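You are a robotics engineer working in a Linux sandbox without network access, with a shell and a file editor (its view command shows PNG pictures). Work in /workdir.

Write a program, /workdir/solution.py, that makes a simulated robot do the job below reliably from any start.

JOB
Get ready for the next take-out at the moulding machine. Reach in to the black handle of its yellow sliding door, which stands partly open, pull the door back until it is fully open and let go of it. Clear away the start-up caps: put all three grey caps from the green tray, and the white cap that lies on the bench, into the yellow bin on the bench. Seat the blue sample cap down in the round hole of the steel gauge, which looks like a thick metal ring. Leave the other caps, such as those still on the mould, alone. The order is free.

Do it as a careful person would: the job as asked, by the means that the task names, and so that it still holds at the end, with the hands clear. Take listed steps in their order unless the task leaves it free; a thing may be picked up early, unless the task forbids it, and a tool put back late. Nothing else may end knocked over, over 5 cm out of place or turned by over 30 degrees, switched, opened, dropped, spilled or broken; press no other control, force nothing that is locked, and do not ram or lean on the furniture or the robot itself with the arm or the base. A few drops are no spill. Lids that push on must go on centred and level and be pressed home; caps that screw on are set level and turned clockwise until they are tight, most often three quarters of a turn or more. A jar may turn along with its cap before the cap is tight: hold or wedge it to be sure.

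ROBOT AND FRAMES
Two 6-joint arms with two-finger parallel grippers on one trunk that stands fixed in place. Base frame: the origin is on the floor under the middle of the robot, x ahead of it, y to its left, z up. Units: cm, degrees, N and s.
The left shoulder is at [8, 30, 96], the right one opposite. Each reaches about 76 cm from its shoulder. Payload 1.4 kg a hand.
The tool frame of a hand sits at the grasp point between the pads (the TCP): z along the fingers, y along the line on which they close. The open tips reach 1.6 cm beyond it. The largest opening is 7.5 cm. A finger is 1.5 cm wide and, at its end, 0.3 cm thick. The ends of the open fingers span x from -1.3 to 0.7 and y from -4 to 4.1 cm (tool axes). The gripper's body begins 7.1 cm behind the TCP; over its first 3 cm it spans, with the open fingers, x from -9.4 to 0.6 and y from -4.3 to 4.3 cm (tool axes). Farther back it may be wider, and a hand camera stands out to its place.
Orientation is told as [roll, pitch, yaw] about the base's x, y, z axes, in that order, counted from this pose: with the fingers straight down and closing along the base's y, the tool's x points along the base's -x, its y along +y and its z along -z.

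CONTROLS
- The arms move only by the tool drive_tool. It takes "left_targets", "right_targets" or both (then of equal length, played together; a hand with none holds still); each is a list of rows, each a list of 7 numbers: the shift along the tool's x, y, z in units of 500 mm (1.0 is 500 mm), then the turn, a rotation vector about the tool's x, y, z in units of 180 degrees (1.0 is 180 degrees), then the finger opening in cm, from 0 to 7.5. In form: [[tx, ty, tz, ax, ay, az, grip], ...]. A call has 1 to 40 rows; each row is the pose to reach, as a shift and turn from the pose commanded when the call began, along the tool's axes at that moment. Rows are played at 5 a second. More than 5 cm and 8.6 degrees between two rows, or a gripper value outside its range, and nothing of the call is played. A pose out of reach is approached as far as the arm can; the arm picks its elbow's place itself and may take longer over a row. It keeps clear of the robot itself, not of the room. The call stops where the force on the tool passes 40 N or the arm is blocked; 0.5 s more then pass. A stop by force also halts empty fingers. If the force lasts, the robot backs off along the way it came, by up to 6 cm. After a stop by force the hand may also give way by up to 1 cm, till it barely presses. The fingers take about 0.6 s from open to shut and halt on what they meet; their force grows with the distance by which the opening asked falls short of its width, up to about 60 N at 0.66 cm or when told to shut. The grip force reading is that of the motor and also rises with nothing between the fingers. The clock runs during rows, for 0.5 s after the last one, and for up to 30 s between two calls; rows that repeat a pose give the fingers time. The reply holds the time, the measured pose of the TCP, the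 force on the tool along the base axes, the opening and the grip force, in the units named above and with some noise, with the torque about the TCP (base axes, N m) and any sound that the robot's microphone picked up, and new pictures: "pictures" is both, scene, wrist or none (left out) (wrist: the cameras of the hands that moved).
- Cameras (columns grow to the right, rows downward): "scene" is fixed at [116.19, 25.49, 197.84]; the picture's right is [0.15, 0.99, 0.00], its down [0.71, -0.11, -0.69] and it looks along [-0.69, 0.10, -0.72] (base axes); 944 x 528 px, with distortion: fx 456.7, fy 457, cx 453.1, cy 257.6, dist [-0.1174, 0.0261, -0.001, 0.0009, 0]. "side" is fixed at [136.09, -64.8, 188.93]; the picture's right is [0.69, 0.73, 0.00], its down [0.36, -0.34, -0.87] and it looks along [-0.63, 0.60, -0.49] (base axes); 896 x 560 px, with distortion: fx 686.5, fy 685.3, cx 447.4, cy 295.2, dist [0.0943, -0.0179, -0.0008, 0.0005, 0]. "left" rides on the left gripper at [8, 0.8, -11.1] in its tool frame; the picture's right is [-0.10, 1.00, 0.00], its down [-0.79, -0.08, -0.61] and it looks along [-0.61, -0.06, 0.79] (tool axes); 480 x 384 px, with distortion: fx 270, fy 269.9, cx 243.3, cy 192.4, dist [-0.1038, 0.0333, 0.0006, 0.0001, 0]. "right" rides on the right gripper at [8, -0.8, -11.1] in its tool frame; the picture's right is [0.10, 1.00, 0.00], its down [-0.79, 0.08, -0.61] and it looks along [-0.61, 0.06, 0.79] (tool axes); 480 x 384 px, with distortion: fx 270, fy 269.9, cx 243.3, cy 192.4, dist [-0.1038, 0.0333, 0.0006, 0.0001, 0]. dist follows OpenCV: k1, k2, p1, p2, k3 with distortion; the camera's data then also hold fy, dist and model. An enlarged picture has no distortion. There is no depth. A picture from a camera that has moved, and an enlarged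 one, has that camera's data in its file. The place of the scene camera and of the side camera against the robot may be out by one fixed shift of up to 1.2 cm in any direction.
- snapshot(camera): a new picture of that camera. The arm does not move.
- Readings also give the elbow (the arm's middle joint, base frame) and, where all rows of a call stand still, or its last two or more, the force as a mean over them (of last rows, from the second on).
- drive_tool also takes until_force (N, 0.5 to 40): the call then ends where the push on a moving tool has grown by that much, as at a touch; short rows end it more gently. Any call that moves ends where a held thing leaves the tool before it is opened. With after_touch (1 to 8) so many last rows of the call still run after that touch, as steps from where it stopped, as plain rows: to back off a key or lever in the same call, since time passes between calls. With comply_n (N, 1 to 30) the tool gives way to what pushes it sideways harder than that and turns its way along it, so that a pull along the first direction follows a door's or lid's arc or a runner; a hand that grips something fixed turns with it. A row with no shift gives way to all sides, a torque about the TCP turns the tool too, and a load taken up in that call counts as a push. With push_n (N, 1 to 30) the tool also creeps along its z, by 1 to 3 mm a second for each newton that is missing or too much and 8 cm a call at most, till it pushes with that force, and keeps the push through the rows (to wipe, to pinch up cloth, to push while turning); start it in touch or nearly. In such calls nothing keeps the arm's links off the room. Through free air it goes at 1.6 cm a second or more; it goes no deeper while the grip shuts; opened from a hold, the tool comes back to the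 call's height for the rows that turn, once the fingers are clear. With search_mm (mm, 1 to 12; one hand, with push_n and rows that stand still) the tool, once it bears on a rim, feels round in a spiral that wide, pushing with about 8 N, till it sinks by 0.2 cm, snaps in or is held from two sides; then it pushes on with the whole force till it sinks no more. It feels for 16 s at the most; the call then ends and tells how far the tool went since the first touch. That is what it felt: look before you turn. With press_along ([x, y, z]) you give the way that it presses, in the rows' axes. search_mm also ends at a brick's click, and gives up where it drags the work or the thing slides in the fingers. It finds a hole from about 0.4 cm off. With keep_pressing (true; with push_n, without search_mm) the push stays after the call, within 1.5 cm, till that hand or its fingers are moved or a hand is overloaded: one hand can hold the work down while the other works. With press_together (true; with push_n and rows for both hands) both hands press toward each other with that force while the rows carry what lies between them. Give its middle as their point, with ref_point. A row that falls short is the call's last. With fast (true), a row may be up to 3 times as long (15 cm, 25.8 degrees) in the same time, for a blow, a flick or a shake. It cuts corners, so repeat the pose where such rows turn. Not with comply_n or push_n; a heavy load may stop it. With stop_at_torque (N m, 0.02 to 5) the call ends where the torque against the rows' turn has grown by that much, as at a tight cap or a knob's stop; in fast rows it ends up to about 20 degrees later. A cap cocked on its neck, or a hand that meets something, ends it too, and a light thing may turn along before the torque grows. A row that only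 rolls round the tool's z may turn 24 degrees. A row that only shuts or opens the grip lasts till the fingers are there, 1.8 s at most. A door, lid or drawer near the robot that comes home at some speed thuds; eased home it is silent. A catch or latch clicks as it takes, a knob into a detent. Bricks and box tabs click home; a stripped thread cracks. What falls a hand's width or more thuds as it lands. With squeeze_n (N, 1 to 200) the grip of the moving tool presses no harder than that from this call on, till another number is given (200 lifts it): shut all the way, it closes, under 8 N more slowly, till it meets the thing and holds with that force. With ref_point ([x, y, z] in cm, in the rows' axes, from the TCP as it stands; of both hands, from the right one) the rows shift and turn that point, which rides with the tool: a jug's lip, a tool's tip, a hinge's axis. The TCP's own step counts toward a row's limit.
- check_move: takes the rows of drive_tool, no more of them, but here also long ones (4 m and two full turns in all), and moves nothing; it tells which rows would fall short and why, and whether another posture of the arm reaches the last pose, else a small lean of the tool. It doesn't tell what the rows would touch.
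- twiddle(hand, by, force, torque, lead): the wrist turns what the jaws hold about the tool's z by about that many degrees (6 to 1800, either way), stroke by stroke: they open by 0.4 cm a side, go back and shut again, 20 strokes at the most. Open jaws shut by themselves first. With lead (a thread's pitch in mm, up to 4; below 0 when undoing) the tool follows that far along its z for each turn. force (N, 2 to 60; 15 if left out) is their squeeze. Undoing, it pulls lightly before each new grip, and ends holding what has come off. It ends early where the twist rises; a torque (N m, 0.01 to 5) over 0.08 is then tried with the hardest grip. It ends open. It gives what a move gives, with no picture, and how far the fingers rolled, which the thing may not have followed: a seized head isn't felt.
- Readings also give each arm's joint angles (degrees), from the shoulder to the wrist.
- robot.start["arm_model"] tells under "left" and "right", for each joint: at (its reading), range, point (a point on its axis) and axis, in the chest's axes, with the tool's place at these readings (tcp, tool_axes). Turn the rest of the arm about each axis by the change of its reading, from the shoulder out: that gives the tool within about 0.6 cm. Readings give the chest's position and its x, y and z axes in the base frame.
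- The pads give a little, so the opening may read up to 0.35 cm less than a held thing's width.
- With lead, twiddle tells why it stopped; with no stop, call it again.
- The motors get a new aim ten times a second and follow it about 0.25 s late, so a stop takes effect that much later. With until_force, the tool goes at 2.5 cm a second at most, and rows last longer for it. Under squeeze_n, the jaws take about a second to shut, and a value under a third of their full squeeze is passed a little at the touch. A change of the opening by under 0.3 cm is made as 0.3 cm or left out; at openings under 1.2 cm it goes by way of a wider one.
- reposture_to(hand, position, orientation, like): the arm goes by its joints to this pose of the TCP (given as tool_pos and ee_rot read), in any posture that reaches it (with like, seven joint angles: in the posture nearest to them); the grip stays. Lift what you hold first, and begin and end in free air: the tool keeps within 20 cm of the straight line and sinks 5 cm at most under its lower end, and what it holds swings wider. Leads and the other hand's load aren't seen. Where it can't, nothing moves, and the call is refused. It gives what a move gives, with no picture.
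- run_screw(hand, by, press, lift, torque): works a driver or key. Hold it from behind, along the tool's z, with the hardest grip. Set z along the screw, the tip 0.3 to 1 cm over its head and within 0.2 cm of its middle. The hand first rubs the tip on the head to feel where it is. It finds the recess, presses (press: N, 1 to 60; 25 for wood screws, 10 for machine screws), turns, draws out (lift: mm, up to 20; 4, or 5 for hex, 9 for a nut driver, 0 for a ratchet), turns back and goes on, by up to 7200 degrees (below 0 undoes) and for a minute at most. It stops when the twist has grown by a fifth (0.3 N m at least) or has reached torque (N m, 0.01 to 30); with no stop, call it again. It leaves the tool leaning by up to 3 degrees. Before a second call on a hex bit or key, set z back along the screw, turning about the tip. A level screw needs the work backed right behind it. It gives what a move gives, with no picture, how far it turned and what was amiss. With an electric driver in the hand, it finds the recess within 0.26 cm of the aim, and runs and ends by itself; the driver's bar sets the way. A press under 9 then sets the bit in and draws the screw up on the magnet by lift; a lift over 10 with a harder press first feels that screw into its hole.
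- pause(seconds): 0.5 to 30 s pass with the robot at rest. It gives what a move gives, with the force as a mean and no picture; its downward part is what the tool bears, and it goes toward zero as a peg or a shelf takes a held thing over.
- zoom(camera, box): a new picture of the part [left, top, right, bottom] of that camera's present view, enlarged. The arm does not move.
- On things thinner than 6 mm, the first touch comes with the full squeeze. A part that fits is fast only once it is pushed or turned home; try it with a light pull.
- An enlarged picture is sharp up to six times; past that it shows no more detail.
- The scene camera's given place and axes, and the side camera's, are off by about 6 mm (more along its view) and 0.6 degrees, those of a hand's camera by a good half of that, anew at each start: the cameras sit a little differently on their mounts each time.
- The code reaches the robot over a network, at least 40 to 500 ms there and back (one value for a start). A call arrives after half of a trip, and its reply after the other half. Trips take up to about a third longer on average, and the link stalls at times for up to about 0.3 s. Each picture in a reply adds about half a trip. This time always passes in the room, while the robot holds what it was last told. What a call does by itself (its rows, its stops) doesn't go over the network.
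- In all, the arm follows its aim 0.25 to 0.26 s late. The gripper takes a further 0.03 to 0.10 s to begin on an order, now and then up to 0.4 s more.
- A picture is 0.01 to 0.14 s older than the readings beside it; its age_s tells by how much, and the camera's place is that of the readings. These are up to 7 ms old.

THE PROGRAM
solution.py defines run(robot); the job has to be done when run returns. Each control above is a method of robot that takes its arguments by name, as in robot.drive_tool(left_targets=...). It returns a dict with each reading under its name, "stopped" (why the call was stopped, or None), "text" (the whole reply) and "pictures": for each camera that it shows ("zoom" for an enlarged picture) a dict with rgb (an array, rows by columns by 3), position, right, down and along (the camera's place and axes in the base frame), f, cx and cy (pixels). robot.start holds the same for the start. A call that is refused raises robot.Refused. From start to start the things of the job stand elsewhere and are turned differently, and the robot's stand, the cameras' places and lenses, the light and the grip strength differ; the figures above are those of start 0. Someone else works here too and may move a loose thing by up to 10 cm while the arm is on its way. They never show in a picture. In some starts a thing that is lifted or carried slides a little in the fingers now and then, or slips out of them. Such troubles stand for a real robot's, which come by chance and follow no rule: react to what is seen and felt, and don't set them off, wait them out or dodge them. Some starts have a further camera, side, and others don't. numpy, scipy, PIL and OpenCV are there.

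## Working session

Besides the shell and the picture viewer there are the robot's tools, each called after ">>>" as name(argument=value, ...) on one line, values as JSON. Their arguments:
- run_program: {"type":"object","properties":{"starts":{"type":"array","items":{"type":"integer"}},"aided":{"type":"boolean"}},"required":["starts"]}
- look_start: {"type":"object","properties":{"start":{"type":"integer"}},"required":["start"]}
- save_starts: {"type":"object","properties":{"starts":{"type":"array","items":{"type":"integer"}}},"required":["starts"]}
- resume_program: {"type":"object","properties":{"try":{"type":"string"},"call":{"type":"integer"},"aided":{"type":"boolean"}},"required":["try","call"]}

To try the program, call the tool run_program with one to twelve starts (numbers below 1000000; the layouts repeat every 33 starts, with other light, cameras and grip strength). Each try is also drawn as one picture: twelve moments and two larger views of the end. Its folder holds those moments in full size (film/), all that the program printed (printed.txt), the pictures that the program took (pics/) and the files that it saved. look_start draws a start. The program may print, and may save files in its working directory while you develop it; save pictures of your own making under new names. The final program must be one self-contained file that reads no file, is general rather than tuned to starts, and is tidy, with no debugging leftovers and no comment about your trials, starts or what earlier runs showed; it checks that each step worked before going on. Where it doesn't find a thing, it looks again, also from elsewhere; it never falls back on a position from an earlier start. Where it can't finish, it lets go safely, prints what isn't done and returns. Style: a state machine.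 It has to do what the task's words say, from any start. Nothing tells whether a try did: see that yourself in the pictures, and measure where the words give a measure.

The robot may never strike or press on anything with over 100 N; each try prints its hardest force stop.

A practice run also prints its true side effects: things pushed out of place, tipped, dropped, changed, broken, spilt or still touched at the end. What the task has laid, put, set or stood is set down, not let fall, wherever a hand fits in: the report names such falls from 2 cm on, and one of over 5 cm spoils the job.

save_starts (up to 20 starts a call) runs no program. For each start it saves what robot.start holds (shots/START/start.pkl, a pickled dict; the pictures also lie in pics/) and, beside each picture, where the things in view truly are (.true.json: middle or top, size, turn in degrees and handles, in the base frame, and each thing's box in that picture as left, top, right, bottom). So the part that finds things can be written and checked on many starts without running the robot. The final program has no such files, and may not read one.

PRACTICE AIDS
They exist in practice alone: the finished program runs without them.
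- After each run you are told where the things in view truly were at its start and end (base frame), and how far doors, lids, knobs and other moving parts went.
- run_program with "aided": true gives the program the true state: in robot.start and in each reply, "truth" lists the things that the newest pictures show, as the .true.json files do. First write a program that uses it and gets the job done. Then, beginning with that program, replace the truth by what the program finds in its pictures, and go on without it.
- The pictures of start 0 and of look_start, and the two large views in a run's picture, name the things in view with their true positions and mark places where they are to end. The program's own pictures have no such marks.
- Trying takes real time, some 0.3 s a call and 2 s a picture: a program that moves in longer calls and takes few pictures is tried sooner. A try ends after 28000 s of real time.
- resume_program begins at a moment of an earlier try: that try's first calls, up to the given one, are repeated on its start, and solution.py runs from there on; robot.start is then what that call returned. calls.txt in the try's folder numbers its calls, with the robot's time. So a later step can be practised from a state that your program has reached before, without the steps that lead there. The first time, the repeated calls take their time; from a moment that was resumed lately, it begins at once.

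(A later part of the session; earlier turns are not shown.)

```bash
cd /workdir && cat parts/7_job.py
```

```text
# ----------------------------------------------------------------------------- the job

START_UP_CAPS = 4
TASKS = {"caps": "put the three grey caps and the white cap into the bin",
         "sample": "seat the blue cap in the gauge",
         "door": "pull the door fully open"}
PATIENCE = 9                            # setbacks after which a task is given up
DOOR_LOOKOUTS = (((36, 26, 114), 42, 65), ((30, 28, 116), 65, 70), ((42, 22, 116), 30, 72))


class Setback(Exception):
    """A step did not work out."""


class Job:
    """The state machine.  Each state is a method that returns the next state, or None at the end."""

    def __init__(self, robot):
        self.robot = robot
        self.arms = {side: Arm(robot, side) for side in SIDES}
        self.scene = Scene(robot.start, self.arms)
        self.side, self.task, self.cap, self.grip, self.seat = "right", "door", None, None, None
        self.done, self.setbacks = set(), Counter()
        self.delivered, self.inspections, self.relayed = 0, 0, set()

    def run(self):
        state = self.begin
        while state:
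            try:
                state = state()
            except (Setback, self.robot.Refused) as trouble:
                print(f"Setback in {state.__name__}: {trouble}")
                self.setbacks[self.task] += 1
                state = self.recover if self.setbacks[self.task] < 2 * PATIENCE else None
        for task in TASKS:
            if task not in self.done:
                print("Not done:", TASKS[task])

    # ------------------------------------------------------------------------- moving and looking

    @property
    def arm(self):
        return self.arms[self.side]

    @property
    def planner(self):
        return Planner(self.scene, self.side)

    @property
    def hand(self):
        return self.scene.hand(self.side)

    @property
    def held(self):
        """The pose of the cap in the hand, if there is one."""
        return self.scene.held.own if self.scene.held else None

    def travel(self, goal, opening=None, skip=()):
        """Take the hand to a pose along a clear way."""
        self.arm.anchor()
        legs = self.planner.route(goal, max(self.arm.gap, opening or 0), self.held, skip)
        if legs is None:
            raise Setback("no clear way")
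        for leg in legs if self.scene.held else [None]:
            if not self.arm.follow(legs if leg is None else [leg], grip=opening):
                raise Setback("the arm was stopped on its way")
            self.check_hold()

    def slide(self, *poses, step=1.0):
        """Take the hand straight from pose to pose, close to things."""
        stops = [self.arm.pose] + [self.scene.reading_for(self.side, T) for T in poses]
        lines = [self.arm.line(a, b) for a, b in zip(stops, stops[1:])]
        if any(line is None for line in lines):
            raise Setback("out of reach")
        if not self.arm.follow([np.vstack(lines)], step, free=False):
            raise Setback("the arm was stopped close to its goal")

    def rise(self, *heights):
        self.slide(*(self.planner.lifted(self.hand, height) for height in heights))

    def park(self):
        if np.abs(self.arm.joints - PARK[self.side]).max() > 5:
            self.travel(place_arm(self.side, PARK[self.side])[0] @ self.scene.hands[self.side].correction())

    def use(self, side):
        """Work with one arm, the other being out of the way."""
        if side != self.side:
            self.park()
            self.side = side

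    def view(self):
        return self.scene.view(self.side, self.robot.snapshot(camera=self.side)["pictures"][self.side])

    def look(self, focus=None):
        self.scene.observe(self.view(), focus)

    def look_at(self, thing, distance=27.0):
        """Look at a thing from above, and from other sides if it does not show; tells whether it is seen."""
        for aside in (0, 35, -35):
            goal = self.planner.lookout(thing.place + thing.shape.height / 2 * UP, self.arm.gap, self.held, distance, aside)
            if goal is not None:
                self.travel(goal)
                self.look(thing)
                if thing.seen or thing.lost:
                    break
        return thing.seen

    def survey(self):
        """Look at the bench with the fixed cameras."""
        x0, x1, y0, y1 = WORK_AREA
        corners = block((x0, x1), (y0, min(y1, self.scene.door.wall)), (BENCH, BENCH + BIN.height))
        for name, picture in self.robot.start["pictures"].items():
            if name not in SIDES:
                pixels = np.clip(View(picture, self.scene.cameras[name]).project(corners), 0, picture["rgb"].shape[1::-1])
                box = np.r_[pixels.min(0), pixels.max(0)].astype(int).tolist()
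                self.scene.observe(self.scene.view(name, self.robot.zoom(camera=name, box=box)["pictures"]["zoom"]))

    def seek(self, find, name):
        """What find() gives, after looking with the fixed cameras and then all over the bench if it gives nothing."""
        if not find():
            self.park()
            self.survey()
        spots = [np.array([x, y, BENCH]) for y in (52, 32, 12, -6, -24) for x in (38, 62) if y < self.scene.door.wall - 5]
        for spot in spots:
            if find():
                break
            if not self.scene.held:
                self.use("left" if spot[1] > 0 else "right")
            if (goal := self.planner.lookout(spot, self.arm.gap, self.held, 33.0)) is not None:
                self.travel(goal)
                self.look()
        if not find():
            self.setbacks[self.task] += PATIENCE // 3
            raise Setback(f"{name} is not to be seen")
        return find()

    def known(self, kind):
        return self.seek(lambda: self.scene.one(kind), f"the {kind}")

    def check_hold(self):
        """Make sure that a cap in the hand is still there."""
        if self.scene.held and not self.grip.gaps[0] < self.arm.gap < self.grip.gaps[1]:
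            self.cap = self.scene.let_go(self.side)
            self.cap.fallen = True
            raise Setback("the cap has slipped from the fingers")

    def release(self):
        self.check_hold()
        self.arm.open(self.grip.released)
        return self.scene.let_go(self.side)

    # ------------------------------------------------------------------------- states: the whole

    def begin(self):
        for name, picture in sorted(self.robot.start["pictures"].items(), key=lambda item: item[0] in SIDES):
            self.scene.observe(self.scene.view(name, picture))
        return self.find_door

    def find_door(self):
        """The door also tells where the machine is, so it is sought first."""
        self.use("left")
        for at, heading, lean in DOOR_LOOKOUTS:
            self.travel(pose(at, hand_axes(heading, lean)))
            if self.scene.door.observe(self.view()):
                for thing in self.scene.things:
                    thing.lost |= thing.place[1] > self.scene.door.wall - 2
                return self.choose
        raise Setback("the door is not to be seen")

    def choose(self):
        if not self.scene.door.found:
            return self.find_door if self.setbacks["door"] < 3 else self.finish
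        for self.task, state in zip(TASKS, (self.pick_start_up_cap, self.pick_sample, self.grip_handle)):
            if self.task not in self.done and self.setbacks[self.task] < PATIENCE:
                return state
        self.task = "end"
        return self.inspect if self.setbacks["end"] < 3 else None

    def recover(self):
        """Get clear of whatever the hand is close to, and go on."""
        self.arm.relax()
        if self.task == "door" and self.scene.door.found:
            self.leave_handle()
        elif not self.scene.held and self.arm.grip < PINCHES[0].opening:
            self.arm.open(min(self.arm.gap + 1.5, WIDEST))
        if self.hand[2, 3] < BENCH + BIN.height + 3:
            self.rise(2.0, min(BENCH + BIN.height + 4 - self.hand[2, 3], 11.0) + 1)
        self.check_hold()
        if not self.scene.held:
            return self.choose
        if self.setbacks[self.task] >= PATIENCE:
            return self.set_aside if self.setbacks[self.task] < PATIENCE + 4 else self.lower_cap
        return self.deliver if self.task == "caps" else self.offer_sample

    def inspect(self):
        """Make sure that the work on the bench still holds."""
        self.park()
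        self.survey()
        self.inspections += 1
        before, gauge, blue = set(self.done), self.scene.one("gauge"), self.scene.one("blue")
        if gauge and blue and not gauge.holds(blue.place, -3.0):
            self.done.discard("sample")
        if self.scene.most_in_bin < START_UP_CAPS and any(cap.sightings > 1 for cap in self.scene.all("plain")):
            self.done.discard("caps")
            self.delivered = min(self.delivered, START_UP_CAPS - 1)
        return self.choose if self.done != before and self.inspections < 3 else self.finish

    def lower_cap(self):
        """The last resort with a cap in the hand: let it down where the hand is, as far as there is room."""
        points = np.vstack([carry(self.hand @ self.held, CAP_POINTS), carry(self.hand, hand_points(self.grip.released))])
        self.arm.go(shifted(self.arm.pose, min(self.planner.rise_needed(points[None], 0.5)[0], 0) * UP), free=False)
        self.release()
        return self.recover

    def finish(self):
        self.park()

    # ------------------------------------------------------------------------- states: taking a cap

    def next_cap(self):
        """The start-up cap to take next: the surest, and of those the one that stands most freely."""
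        tray = self.scene.one("tray") or self.scene.one("bin")
        return min(self.scene.all("plain"), default=None,
                   key=lambda cap: (cap.sightings < 2 and not cap.fallen, length(cap.place - tray.place)))

    def pick_start_up_cap(self):
        self.known("bin")
        if self.cap and self.cap.fallen and self.cap.kind == "plain" and not self.cap.lost and not self.cap.seen:
            self.cap.lost = not self.look_at(self.cap, 32.0)
        if max(self.delivered, self.scene.most_in_bin) >= START_UP_CAPS:
            self.done.add("caps")
            return self.choose
        self.cap = self.seek(lambda: self.scene.most_in_bin >= START_UP_CAPS or self.next_cap(), "a start-up cap")
        if self.cap is True:
            self.cap = None
            return self.choose
        options = []
        grips = [CLASP] + PINCHES if self.cap.fallen else PINCHES
        for side in sorted(SIDES, key=lambda side: length(SHOULDER[side] - self.cap.place) - 8 * (side == self.side)):
            planner = Planner(self.scene, side)
            for wish, grip in product(((15.0, 0.3), (38.0, 2.0)), grips):
                cost, heading, lean = planner.grasp(self.cap, grip, *wish)
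                if cost < 45 and not (options and min(options)[0] < 7):
                    drop = planner.drop(inverse(grip.pose(np.zeros(3), heading, lean)), grip.released)[0]
                    blind = 40 * (self.cap.fallen and grip is not CLASP)
                    options.append((cost + min(drop, 55 - lean / 8) + blind, side, grip, (lean, 2.0)))
        if not options:
            self.cap.lost = self.cap.sightings < 2 or not self.look_at(self.cap)
            raise Setback("no grasp for the cap")
        _, side, self.grip, wish = min(options)
        self.use(side)
        self.take(wish)
        return self.deliver

    def pick_sample(self):
        gauge, self.cap = self.known("gauge"), self.known("blue")
        self.use(min(SIDES, key=lambda side: length(SHOULDER[side] - gauge.place)))
        if self.scene.sample_rise() < np.inf:
            return self.press_sample
        self.grip = HIGH_CLASP._replace(depth=0.45) if self.scene.perched(self.cap.place) else HIGH_CLASP
        self.take((15.0, 0.3, gauge))
        return self.offer_sample

    def take(self, wish):
        """Grasp the chosen cap, looking again at each step nearer, and lift it."""
        cap, grip, planned = self.cap, self.grip, None
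        if not self.look_at(cap):
            cap.lost = True
            raise Setback("the cap is no longer at its place")
        for _ in range(4):
            if planned is not None and length(cap.place - planned) < 1.0:
                break
            planned = cap.place
            cost, heading, lean = self.planner.grasp(cap, grip, *wish)
            if cost > 50:
                raise Setback("no grasp for the cap where it is now")
            self.travel(self.planner.lifted(grip.pose(cap.place, heading, lean), 4.5), grip.opening)
            self.look(cap)
            if not cap.seen and not self.look_at(cap):
                raise Setback("the cap is no longer at its place")
        goal = grip.pose(cap.place, heading, lean)
        self.slide(self.planner.lifted(goal, 2.5), goal, step=0.7)
        self.arm.settle(self.scene.reading_for(self.side, goal), 0.15, 2)
        if self.hand[2, 3] - goal[2, 3] > 0.5:
            cap.fallen = True
            raise Setback("the fingers do not get down beside the cap")
        self.arm.shut(grip.squeeze)
        if not grip.gaps[0] < self.arm.gap < grip.gaps[1]:
            raise Setback("the fingers have missed the cap")
        self.scene.take(cap, self.side, grip.aside)
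        self.rise(2.0, 4.5)
        self.check_hold()

    # ------------------------------------------------------------------------- states: clearing caps away

    def deliver(self):
        box = self.known("bin")
        if self.scene.held not in self.relayed and self.other_arm_is_better():
            return self.set_aside
        if not self.look_at(box, 30.0):
            raise Setback("the bin is no longer at its place")
        for _ in range(3):
            planned, held = box.pose, self.held
            cost, goal = self.planner.drop(held, self.grip.released)
            if cost > 150:
                raise Setback("no way into the bin")
            self.travel(self.planner.lifted(goal, SHAFT[-1]))
            self.look(box)
            if box.lost:
                raise Setback("the bin is no longer at its place")
            if length(carry(box.pose, BIN.plan) - carry(planned, BIN.plan)).max() + length(place(self.held - held)) < 0.8:
                break
        goal = box.pose @ inverse(planned) @ goal
        self.slide(*(self.planner.lifted(goal, height) for height in SHAFT[-2::-1]))
        self.arm.settle(self.scene.reading_for(self.side, goal), 0.25, 1)
        if self.hand[2, 3] - goal[2, 3] > 1.0:
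            raise Setback("the hand does not get down into the bin")
        cap = self.release()
        self.scene.leave_in_bin(cap, cap.place)
        self.delivered += 1
        self.rise(*SHAFT[1:])
        self.look()
        return self.choose

    def other_arm_is_better(self):
        """Whether this arm can hardly set a cap down in the bin, while the other one can."""
        own = self.planner.drop(self.held, self.grip.released)[0]
        other = Planner(self.scene, self.planner.other)
        return own > 45 and any(other.drop(inverse(grip.pose(np.zeros(3), 0, 38)), grip.released)[0] < own - 15
                                for grip in PINCHES)

    def set_aside(self):
        """Stand the cap on the bench: where the other arm can take it over, or close by if the task is given up."""
        self.relayed.add(self.scene.held)
        near = (SHOULDER[self.planner.other], 55.0) if self.setbacks[self.task] < PATIENCE else (place(self.hand), 15.0)
        for _ in range(2):
            goal = self.planner.stand(self.held, self.grip.released, *near)
            if goal is None:
                raise Setback("no place to stand the cap")
            self.travel(self.planner.lifted(goal, 6.0))
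            self.look()
            if self.planner.room(goal[None], self.grip.released, self.held)[0] > 0.5:
                break
        self.slide(self.planner.lifted(goal, 3.0), goal, step=0.7)
        self.release()
        self.rise(2.5, 5.0)
        return self.choose

    # ------------------------------------------------------------------------- states: the sample cap

    def seating(self):
        return self.planner.seating(self.held, *self.seat)

    def offer_sample(self):
        """Bring the cap close over the gauge, canted."""
        gauge = self.known("gauge")
        if not self.look_at(gauge, 25.0):
            raise Setback("the gauge is no longer at its place")
        for _ in range(3):
            planned, self.seat = gauge.place, self.planner.seat(self.held)
            if self.seat is None:
                raise Setback("no way into the gauge")
            self.travel(self.planner.lifted(self.seating()[0], 2.5))
            self.look(gauge)
            if not gauge.seen:
                raise Setback("the gauge is no longer at its place")
            if length(gauge.place - planned) < 1.5:
                break
        return self.insert_sample

    def insert_sample(self):
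        gauge = self.scene.one("gauge")
        self.slide(self.seating()[0], step=0.5)
        self.check_hold()
        self.look(gauge)
        if not (gauge.seen and self.scene.held.seen):
            raise Setback("the cap and the gauge are not both to be seen")
        stages = self.seating()
        if length(place(stages[0] - self.hand)) > 1.0:
            raise Setback("the cap is not over the hole")
        self.slide(stages[1], step=0.3)
        self.arm.settle(self.scene.reading_for(self.side, stages[1]), 0.15, 1)
        self.slide(*stages[2:], step=0.25)
        self.check_hold()
        gauge.loosen((1.0, 1.0, 0))
        self.look(gauge)
        if carry(self.hand @ self.held, CAP.plan)[:, 2].max() > gauge.place[2] + GAUGE.height - 0.3:
            raise Setback("the cap does not go into the hole")
        self.release()
        self.arm.relax()
        self.rise(2.0, 5.0)
        return self.check_sample

    def check_sample(self):
        gauge = self.known("gauge")
        self.look(gauge)
        if not (self.look_at(gauge, 20.0) and self.cap.seen and self.scene.sample_rise() < 0.4):
            raise Setback("the cap is not seated")
        self.done.add("sample")
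        return self.choose

    def press_sample(self):
        """Push a cap that is in the hole down onto its floor with the shut fingers."""
        goal = self.planner.press(self.cap)
        self.travel(self.planner.lifted(goal, 6.0), 0.0)
        self.look(self.cap)
        if self.scene.sample_rise() < np.inf:
            goal = self.planner.press(self.cap)
            self.slide(self.planner.lifted(goal, 3.5), shifted(goal, -2.0 * UP), step=0.5)
            self.scene.put(self.cap, self.cap.pose, 1.0)
            self.arm.relax()
            self.rise(3.0, 7.0)
        self.arm.open(WIDEST)
        return self.check_sample

    # ------------------------------------------------------------------------- states: the door

    def grip_handle(self):
        self.use("left")
        door, goal = self.scene.door, self.planner.pull()
        if goal is None:
            raise Setback("the arm cannot follow the door")
        on_door = inverse(door.pose) @ goal
        for back in (17.0, 8.0):
            self.travel(pose(door.place) @ on_door @ pose((0, 0, -back)), 6.5)
            if not door.observe(self.view()):
                door.found = False
                raise Setback("the handle is not to be seen")
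        goal = pose(door.place) @ on_door
        self.slide(goal @ pose((0, 0, -4.0)), goal)
        self.arm.settle(self.scene.reading_for(self.side, goal), 0.25, 1)
        self.arm.shut(40.0)
        if not 2.4 < self.arm.gap < 3.9:
            raise Setback("the fingers have missed the handle")
        return self.pull_door

    def pull_door(self):
        """Pull in short steps until the hand no longer follows and the force has risen."""
        arm, door = self.arm, self.scene.door
        start, handle, drag, step, stops = arm.pose[0, 3], door.place, [20.0], 1.2, 0
        while stops < 2:
            before = arm.pose[0, 3]
            stops += not arm.drive([shifted(arm.aim, (-step * k / 3, 0, 0)) for k in (1, 2, 3)])
            door.reset(pose(handle + (arm.pose[0, 3] - start, 0, 0)), 1.0)
            followed = (before - arm.pose[0, 3]) / step
            if not 2.4 < arm.gap < 3.9:
                raise Setback("the handle has slipped from the fingers")
            if joint_room(solve_arm(self.side, arm.aim)) < -1:
                raise Setback("the arm cannot follow the door any further")
            if followed < 0.45 and arm.force[0] > np.median(drag) + 13:
                break
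            step = 1.2 if followed > 0.8 else 0.6
            drag += [arm.force[0]] * int(followed > 0.8)
        arm.relax()
        stop = self.hand[0, 3]
        self.leave_handle()
        if not door.observe(self.view()) or door.place[0] > stop + 1.5:
            raise Setback("the door has not stayed at its stop")
        self.done.add("door")
        return self.choose

    def leave_handle(self):
        if length(place(self.hand)[:2] - self.scene.door.place[:2]) < 5:
            self.arm.open(6.5)
            self.slide(self.hand @ pose((0, 0, -3.0)), self.hand @ pose((0, 0, -6.5)))


def run(robot):
    Job(robot).run()
```

```bash
cd /workdir && cat src/rec.py src/off.py; cat tr.sh; cat /tmp/p1.py; cat /tmp/h1.py; ls runs | tail -30; cat solution.py
```

```text
import pickle,time,numpy as np,cv2,main
from main import *
class Rec:
    """development wrapper that records every call"""
    def __init__(s,robot): s.robot=robot;s.start=robot.start;s.Refused=robot.Refused;s.log=[('start',{},robot.start)];s.n=0;s.truth={};s.keep(robot.start);s.f=open('trace.txt','w');s.t=0
    def keep(s,r):
        if r.get('truth'): s.truth=r['truth']
    def __getattr__(s,name):
        def call(**kw):
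            s.n+=1;r=getattr(s.robot,name)(**kw);s.log.append((name,kw,r));s.keep(r);s.t=r.get('time',s.t)
            if r.get('stopped') or 'push_n' in kw: s.say('   !',r.get('stopped'),r['text'][:r['text'].find('time')][:300].replace('\n',' '))
            return r
        return call
    def say(s,*a): print('%3d %5.0f'%(s.n,s.t),*a,file=s.f,flush=True)
    def save(s): pickle.dump(s.log,open('log.pkl','wb'))
def draw(view,sc,k=1):
    im=cv2.resize((view.image*(0.6+0.4*view.free[...,None])).astype(np.uint8)[...,::-1],None,fx=k,fy=k,interpolation=cv2.INTER_CUBIC)
    for t in sc.things+([sc.held] if sc.held else []):
        ok=visible_edges(view,t,sc.standing()) if t is not sc.held else t.shape.kinds==RIM
        col=(255,0,255) if t.lost else (0,0,255) if t.seen else (0,200,255)
        if ok.any():
          for u in (view.project(carry(t.pose,t.shape.points[ok]))+.5)*k-.5: cv2.circle(im,tuple((u*8).astype(int).tolist()),8,col,-1,cv2.LINE_AA,3)
    return im
def angles(T):
    R=axes(T);return np.round([np.degrees(np.arctan2(-R[0,1],R[1,1])),np.degrees(np.arctan2(-R[2,0],-R[2,2])),np.degrees(np.arcsin(R[2,1]))]).astype(int).tolist()
def traced(robot,Base=None):
    import os;os.makedirs('ov',exist_ok=True)
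    np.set_printoptions(precision=2,suppress=True,linewidth=200)
    rec=Rec(robot);job=(Base or Job)(rec);sc=job.scene;O=sc.observe
    def observe(view,focus=None):
        t=time.process_time();O(view,focus);cv2.imwrite('ov/%03d%s.jpg'%(rec.n,'' if rec.n else '_%d'%len(os.listdir('ov'))),draw(view,sc))
        tr=[np.array(x['centre']) for x in rec.truth if x['name'] in('ribbed cap','cup gauge','green cap tray','yellow regrind bin')]
        def d(th):
            e=min([(th.place-c)[:2] for c in tr],key=length,default=None)
            return '%s%s(%.1f,%.1f)'%(th.kind[:3],'*' if th is focus else '',*th.place[:2])+('' if e is None or th is not focus else 'err(%.2f,%.2f)'%tuple(e))
        rec.say('   look',' '.join(d(th) for th in sc.things if th.seen),'| lost',[th.kind for th in sc.things if th.lost],'inbin',sc.most_in_bin,
            *(['held',sc.held.seen,np.round(carry(sc.held.own,MIDDLE)[0],2),'tilt %.0f'%tilt(sc.held.pose)] if sc.held else []))
        ga,bl=sc.one('gauge'),sc.held if sc.held and sc.held.kind=='blue' else sc.one('blue')
        if ga and bl and length(ga.place-bl.place)<8:
            tg=[x for x in rec.truth if x['name']=='cup gauge'];tb=[x for x in rec.truth if x['name']=='ribbed cap']
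            tb=min(tb,key=lambda x:length(np.array(x['centre'])-bl.place),default=None)
            rec.say('      blue-gauge',carry(bl.pose,MIDDLE)[0]-ga.place-(0,0,1.7),'tilt %.1f'%tilt(bl.pose),'true',np.array(tb['centre'])-tg[0]['centre']-(0,0,.7) if tg and tb else None,tb and tb.get('tilt'),'gauge',tg[0]['centre'] if tg else None,'F',job.arm.force)
    sc.observe=observe
    def wrap(name):
        f=getattr(job,name)
        def g(*a,**k):
            if name not in('release','take'):rec.say(name,job.side)
            else: rec.say('  ',name,job.side,place(job.hand),angles(job.hand),'gap',job.arm.gap,*([ 'cap z %.2f tilt %.0f'%(carry(job.hand@job.held,MIDDLE)[0,2],tilt(job.hand@job.held))] if sc.held else []))
            try: return f(*a,**k)
            except (Setback,robot.Refused) as e:
                if name not in('release','take'):rec.say('SETBACK',e,place(job.hand),'gap',job.arm.gap)
                raise
        g.__name__=name;setattr(job,name,g)
    for n in 'find_door recover inspect finish pick_start_up_cap pick_sample deliver set_aside lower_cap offer_sample insert_sample check_sample press_sample grip_handle pull_door release'.split():
        if hasattr(job,n):wrap(n)
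    t=time.time()
    try: job.run()
    finally: rec.say('end, real %.0f s cpu %.0f'%(time.time()-t,time.process_time()));rec.save()
import sys,pickle,time,types; sys.path.insert(0,'/workdir/src')
import numpy as np,cv2,main,kin
from main import *
from lay import layout
from mont import mont
np.set_printoptions(precision=2,suppress=True,linewidth=170,sign=' ')
def fake(r,h):
    T=pose(*kin.pose(r,h));return types.SimpleNamespace(side=h,pose=T,gap=r[h+'_finger_gap'],joints=solve_arm(h,T))
def draw(view,sc,k=1):
    im=cv2.resize((view.image*(0.6+0.4*view.free[...,None])).astype(np.uint8)[...,::-1],None,fx=k,fy=k,interpolation=cv2.INTER_CUBIC)
    for t in sc.things:
        ok=visible_edges(view,t,sc.standing())
        col=(255,0,255) if t.lost else (0,0,255) if t.seen else (0,200,255)
        if ok.any():
          for u in (view.project(carry(t.pose,t.shape.points[ok]))+.5)*k-.5: cv2.circle(im,tuple((u*8).astype(int).tolist()),8,col,-1,cv2.LINE_AA,3)
    return im
def errors(sc,L):
    true={'tray':[L['tray']],'bin':[L['bin'][:2]],'gauge':[L['gauge']],'blue':[L['blue']],'plain':L['grey']+[L['white']]}
    out=[];E=[]
    for k,P in true.items():
        got=[t.place[:2] for t in sc.all(k)]
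        for p in P:
            e=min([g-p for g in got],key=np.linalg.norm,default=np.array([99,99.]))
            if length(e)>3.5: out.append('MISS '+k)
            else:E.append(e)
        out+=['FALSE %s %s'%(k,g) for g in got if min(length(g-np.array(P)))>3.5]
    E=np.array(E) if E else np.zeros((1,2))
    return out,E.mean(0),length(E-E.mean(0)).max()
def replay(run):
    """yields (camera, picture, arms) for each picture of a recorded run"""
    log=pickle.load(open(f'/workdir/runs/{run}/log.pkl','rb'));st=log[0][2];arms={h:fake(st,h) for h in SIDES}
    yield st,arms
    for cam,p in st['pictures'].items(): yield cam,p
    for name,kw,r in log[1:]:
        if 'left_tool_pos' in r: arms.update({h:fake(r,h) for h in SIDES})
        for cam,p in r.get('pictures',{}).items(): yield (kw['camera'] if cam=='zoom' else cam),p
PARK={'left':np.array([0,-10,80,60,0,0.]),'right':np.array([-50,-10,80,60,0,0.])}
def true_scene(s):
    st=pickle.load(open(f'/workdir/shots/{s}/start.pkl','rb'));arms={h:fake(st,h) for h in SIDES};sc=Scene(st,arms);L=layout(s)
    for h in SIDES: arms[h].joints=PARK[h];arms[h].pose=place_arm(h,PARK[h])[0]
    sc.door.reset(pose(L['handle']))
    sc.add('tray',pose((*L['tray'],74)));sc.add('bin',pose((*L['bin'][:2],74),spin(2,L['bin'][2])));sc.add('gauge',pose((*L['gauge'],74)))
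    sc.add('blue',pose((*L['blue'],74)))
    for c in L['grey']+[L['white']]: sc.add('plain',pose((*c,74)))
    for t in sc.things:t.sightings=3
    return sc
def angles(T):
    R=axes(T);return np.round([np.degrees(np.arctan2(-R[0,1],R[1,1])),np.degrees(np.arctan2(-R[2,0],-R[2,2])),np.degrees(np.arcsin(R[2,1]))]).astype(int).tolist()
#!/bin/bash
# tr.sh run from to : compact trace
awk -v a=${2:-0} -v b=${3:-9999} '$1>=a && $1<=b' /workdir/runs/$1/trace.txt | sed -E 's/ (tra|bin|gau|blu|pla)\([-0-9.]+,[-0-9.]+\)/ \1/g; s/ +/ /g; s/\| lost \[\]//' | cut -c1-${4:-190}
import sys;sys.path.insert(0,'/workdir/src')
from off import *
import main
C=main.Scene.confirm;F=main.Fit.refine;Q=[];last=[None]
def ref(s,r):
    F(s,r);last[0]=s;return s
main.Fit.refine=ref
def conf(s,v,shape,T):
    last[0]=None;r=C(s,v,shape,T)
    if not shape.round and last[0]: Q.append('%s %.2f %.2f'%('T' if shape is TRAY else 'B',last[0].quality[s.trial],last[0].share[s.trial]))
    return r
main.Scene.confirm=conf
for s in range(int(sys.argv[1]),33,2):
    st=pickle.load(open(f'/workdir/shots/{s}/start.pkl','rb'));arms={h:fake(st,h) for h in SIDES};sc=Scene(st,arms);L=layout(s)
    sc.door.reset(pose(L['handle']));t=time.time();Q.clear();o=[]
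    for cam in('scene','side','left','right'):
        sc.observe(sc.view(cam,st['pictures'][cam]))
        if cam=='scene':o=errors(sc,L)[0]
    e=errors(sc,L);print(s,e[0],e[1],round(e[2],2),round(time.time()-t))
# true hand error at every wrist view, with the things fixed at their true places
import sys,glob,os; sys.path.insert(0,'/workdir/src')
from off import *
def truth_things(belief,truth,hand):
    out=[]
    for x in truth:
        k={'green cap tray':('tray',TRAY),'yellow regrind bin':('bin',BIN),'cup gauge':('gauge',GAUGE),'ribbed cap':('plain',CAP)}.get(x['name'])
        if k and x['tilt']<1 and x['foot_top_z'][0]<74.6:
            out.append(Thing(belief,*k,pose((*x['centre'][:2],x['foot_top_z'][0]),spin(2,x['yaw'])),0.04,(0,0,0 if k[1].round else .3)))
    return out
def do(run):
    log=pickle.load(open(f'/workdir/runs/{run}/log.pkl','rb'));st=log[0][2];arms={h:fake(st,h) for h in SIDES};sc=Scene(st,arms);res=[];rng=np.random.default_rng(0)
    for h in SIDES: sc.view(h,st['pictures'][h])
    mounts={h:sc.cameras[h].own for h in SIDES};hist={h:[arms[h].joints] for h in SIDES};last=st
    for n,(name,kw,r) in enumerate(log):
        if 'left_tool_pos' in r:
            arms.update({h:fake(r,h) for h in SIDES});last=r
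            for h in SIDES: hist[h].append(arms[h].joints)
        for cam,p in r.get('pictures',{}).items():
            if cam not in SIDES or not r.get('truth'): continue
            S=Scene(st,{h:fake(st,h) for h in SIDES});S.arms=arms;S.calibrated=set(SIDES);v=S.view(cam,p);nom=S.hands[cam].nominal
            S.hands[cam].reset(nom,0.5,3.0);S.cameras[cam].reset(mounts[cam],parent=S.hands[cam])
            th=truth_things(S.belief,r['truth'],cam);held=[x for x in r['truth'] if x['name']=='ribbed cap' and length(np.array(x['centre'])-place(nom))<5.5 and arms[cam].gap<6 and abs(arms[cam].gap-3)>2]
            if held: v.hide(np.array(held[0]['centre'])+3.4*BALL,0.2)
            if not th: continue
            best=None
            for k in range(7):
                f=Fit(v,th,th)
                if k: S.belief.mean[S.hands[cam].slot]=rng.normal(size=6)*np.r_[.3,.3,.3,.04,.04,.04]
                if res and k==1 and res[-1]['side']==cam: S.belief.mean[S.hands[cam].slot]=res[-1]['x']
                f.refine((2,1.3,.8,.4,.2,.1,0,0) if k==0 else (1,.6,.3,.15,0,0))
                npt={t:f.share[t]*(t.shape.kinds!=FOOT).sum() for t in th};score=sum(f.quality[t]*npt[t] for t in th);tot=sum(npt.values())
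                if tot and (best is None or score>best[0]+.01):
                    P=S.belief.cov[np.ix_(f.slots,f.slots)];P=np.linalg.inv(np.linalg.inv(P)+f.information);i=[list(f.slots).index(s) for s in S.hands[cam].slot]
                    best=(score,score/tot,tot,S.belief.mean[S.hands[cam].slot].copy(),np.sqrt(np.diag(P))[i])
                f.undo()
            if best: res.append(dict(run=run,n=n,side=cam,q=arms[cam].joints,prev=hist[cam][-2] if len(hist[cam])>1 else None,T=nom,x=best[3],sd=best[4],quality=best[1],count=best[2],held=held,force=last[cam+'_wrist_force'],mount=mounts[cam]))
    pickle.dump(res,open(f'/tmp/he_{run}.pkl','wb'))
if __name__=='__main__':
  for run in sys.argv[1:]: do(run)
003_start0
004_start0
005_start0
006_start0
007_start0
008_start0
009_start0
010_start0
011_start0
012_start1
012_start10
012_start14
012_start22
012_start29
012_start3
012_start31
012_start9
013_start0
014_start0
014_start9
015_start0
016_start0
017_start1
017_start19
017_start22
017_start25
017_start28
017_start9
import sys; sys.path.insert(0,'/workdir/src')
from rec import traced
def run(robot): traced(robot)
```

```bash
cd /workdir && sed -n 96,160p parts/2_vision.py; cat /tmp/h4.py; cat /tmp/h3.py | head -60
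```

```text
        return ramp(green - red, 0.2, 0.45) * ramp(green - blue, 0.0, 0.15)
    return ramp(blue - red, 0.4, 0.7) * ramp(blue - green, 0.15, 0.35)


def grain(image, blur, weak):
    """The direction of the edges at each pixel, as a vector at twice its angle; short where they are weak."""
    soft = np.sqrt(image)
    gx, gy = cv2.Sobel(soft, -1, 1, 0, scale=1 / 8), cv2.Sobel(soft, -1, 0, 1, scale=1 / 8)
    tensor = np.stack([(gx * gx - gy * gy).sum(-1), (2 * gx * gy).sum(-1), (gx * gx + gy * gy).sum(-1)], -1)
    tensor = cv2.GaussianBlur(tensor, (0, 0), blur)
    return tensor[..., :2] / (tensor[..., 2:] + weak)


class View:
    """A picture with its camera, and a mask of the parts that the robot does not hide."""

    def __init__(self, picture, camera):
        self.camera = camera
        self.focal = np.array([picture["f"], picture.get("fy", picture["f"])], float)
        self.centre = np.array([picture["cx"], picture["cy"]], float)
        self.lens = np.array(picture.get("dist", np.zeros(5)), float)
        self.image = cv2.GaussianBlur(np.asarray(picture["rgb"], np.float32), (0, 0), 0.8)
        self.grain = grain(self.image, 1.0, 0.01)
        self.free = np.ones(self.image.shape[:2], np.float32)

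    def project(self, points):
        """Pixel places of points in the base frame; far outside for points behind the camera."""
        local = carry(inverse(self.camera.pose), points)
        depth = np.maximum(local[..., 2], 0.05)
        x, y = local[..., 0] / depth, local[..., 1] / depth
        k1, k2, p1, p2, _ = self.lens
        r2 = np.minimum(x * x + y * y, 2.5)
        gain = 1 + r2 * (k1 + r2 * k2)
        bent = np.stack([x * gain + p1 * 2 * np.clip(x * y, -2, 2) + p2 * (r2 + 2 * np.minimum(x * x, 2.5)),
                         y * gain + p2 * 2 * np.clip(x * y, -2, 2) + p1 * (r2 + 2 * np.minimum(y * y, 2.5))], -1)
        return np.clip(bent * self.focal + self.centre, -9000, 9000)

    def scale(self, point):
        """Pixels to the centimetre at a point."""
        return self.focal[0] / length(point - place(self.camera.pose))

    def shows(self, points):
        return sample(self.free, self.project(points)) > 0.99

    def hide(self, corners, margin):
        """Mask a convex piece, widened by a margin in cm."""
        if (carry(inverse(self.camera.pose), corners)[:, 2] > 0.5).all():
            hull = cv2.convexHull(np.round(self.project(corners)).astype(np.int32))
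            cv2.fillConvexPoly(self.free, hull, 0)
            cv2.polylines(self.free, [hull], True, 0, int(2 * margin * self.scale(corners.mean(0))) + 1)

    def from_above(self, height, area, cell):
        """The picture and its mask, laid out on a level plane: rows along x, columns along y."""
        x, y = np.meshgrid(np.arange(area[0], area[1], cell), np.arange(area[2], area[3], cell), indexing="ij")
        pixels = self.project(np.stack([x, y, np.full_like(x, height)], -1))
        return sample(self.image, pixels), (sample(self.free, pixels) > 0.99).astype(np.float32)


# ----------------------------------------------------------------------------- finding things

class Plan:
    """The directions of a picture's edges and its colours, as if all lay on one level plane."""

    def __init__(self, view, height, area, cell):
        image, free = view.from_above(height, area, cell / 2)
import sys,glob; sys.path.insert(0,'/tmp')
from h3 import *
np.set_printoptions(precision=1)
for run,side in [(a.split(':')) for a in sys.argv[1:]]:
        D=load(run,side);model='jbt'
        A=np.array([design(r,model)[0] for r in D]);sd=design(D[0],model)[1];sd[:6]=(.6,.8,.6,3,2,2);sd[9:]=.3;y=np.array([np.r_[r['x'][:3],np.degrees(r['x'][3:])] for r in D])
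        w=1/np.array([np.hypot(np.r_[r['sd'][:3],np.degrees(r['sd'][3:])],[.1]*3+[.2]*3) for r in D]);rw=np.ones(len(D))
        for it in range(5):
            W=w*rw[:,None];M=np.vstack([(A*W[...,None]).reshape(-1,len(sd)),np.diag(1/sd)]);p=np.linalg.lstsq(M,np.r_[(y*W).ravel(),0*sd],rcond=None)[0];res=y-A@p;rw=1/np.sqrt(1+((res*w)**2).sum(1)/12)
        print(run,side,p)
        for r,e,ww,a in zip(D,res,w,A):
            s=np.array([.3,.3,.3,2,1,1]);J=a[:,:6];d=np.linalg.lstsq(np.vstack([J*ww[:,None],np.diag(1/s)]),np.r_[e*ww,0*s],rcond=None)[0]
            f=lambda v,k:' '.join(k%x for x in v)
            print('%3d'%r['n'],f(r['q'],'%4.0f'),'| d',f(d,'%4.1f'),'| left',f(e-J@d,'%4.1f'),'| tau',f(torque(side,r['q'])[3:5],'%5.2f'),'| mv',f((r['q']-r['prev'])[[0,3,4,5]],'%3.0f') if r['prev'] is not None else '','H'*len(r['held']))
import sys,glob; sys.path.insert(0,'/workdir/src')
from off import *
def jac(side,q):
    T=place_arm(side,q)[0];Ts=place_arm(side,q+np.eye(6)*.01)[0];D=inverse(T)@Ts
    return np.c_[place(D),np.degrees(turn_between(T,Ts))].T/.01   # cm,deg per deg
def torque(side,q):
    T,b=place_arm(side,q);pts=np.array([b[2],b[5],b[8],b[11],b[13],b[16],carry(T,np.array([[-4,0,-8.]]))[0]]);m=np.array([.5,.5,.4,.4,.3,.3,.8])
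    def U(q):
        T,b=place_arm(side,q);return (m*np.array([b[2],b[5],b[8],b[11],b[13],b[16],carry(T,np.array([[-4,0,-8.]]))[0]])[:,2]).sum()*9.81/100
    return -np.array([(U(q+e*.01)-U(q))/np.radians(.01) for e in np.eye(6)])
def load(run,side):
    return [r for r in pickle.load(open(f'/tmp/he_{run}.pkl','rb')) if r['side']==side and r['quality']>.75 and np.degrees(r['sd'][3:]).max()<.65]
def design(r,model):
    J=jac(r['side'],r['q']);tau=torque(r['side'],r['q']);R=axes(r['T']);cols=[J];sd=[3.]*6
    if 'b' in model: cols.append(np.vstack([R.T,np.zeros((3,3))]));sd+=[2.]*3
    if 't' in model: cols.append(np.eye(6)[:,:3]);sd+=[1.]*3
    if 'r' in model: cols.append(np.eye(6)[:,3:]);sd+=[2.]*3
    if 'g' in model: cols.append((J*tau)[:,1:5]);sd+=[.5,.5,2,2]
    if 's' in model: cols.append((J*np.tanh(tau/.1))[:,1:5]);sd+=[1.]*4
    if 'k' in model: cols.append((J*r['q']/60));sd+=[1.]*6
    return np.hstack(cols),np.array(sd)
if __name__=='__main__':
  for model in sys.argv[1:]:
    print('model',model);allres=[]
    for f in sorted(glob.glob('/tmp/he_*.pkl')):
      run=f[8:-4]
      for side in SIDES:
        D=load(run,side)
        if len(D)<10: continue
        A=np.array([design(r,model)[0] for r in D]);sd=design(D[0],model)[1];y=np.array([np.r_[r['x'][:3],np.degrees(r['x'][3:])] for r in D])
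        w=1/np.array([np.hypot(np.r_[r['sd'][:3],np.degrees(r['sd'][3:])],[.1]*3+[.2]*3) for r in D]);rw=np.ones(len(D))
        for it in range(5):
            W=w*rw[:,None];M=np.vstack([(A*W[...,None]).reshape(-1,len(sd)),np.diag(1/sd)]);p=np.linalg.lstsq(M,np.r_[(y*W).ravel(),0*sd],rcond=None)[0];res=y-A@p;rw=1/np.sqrt(1+((res*w)**2).sum(1)/12)
        print(run,side[0],len(D),'res',np.sqrt(np.mean(res**2,0)),'p',p.round(1));allres.append(res)
    print('all',np.sqrt(np.mean(np.vstack(allres)**2,0)),np.median(np.abs(np.vstack(allres)),0))
```

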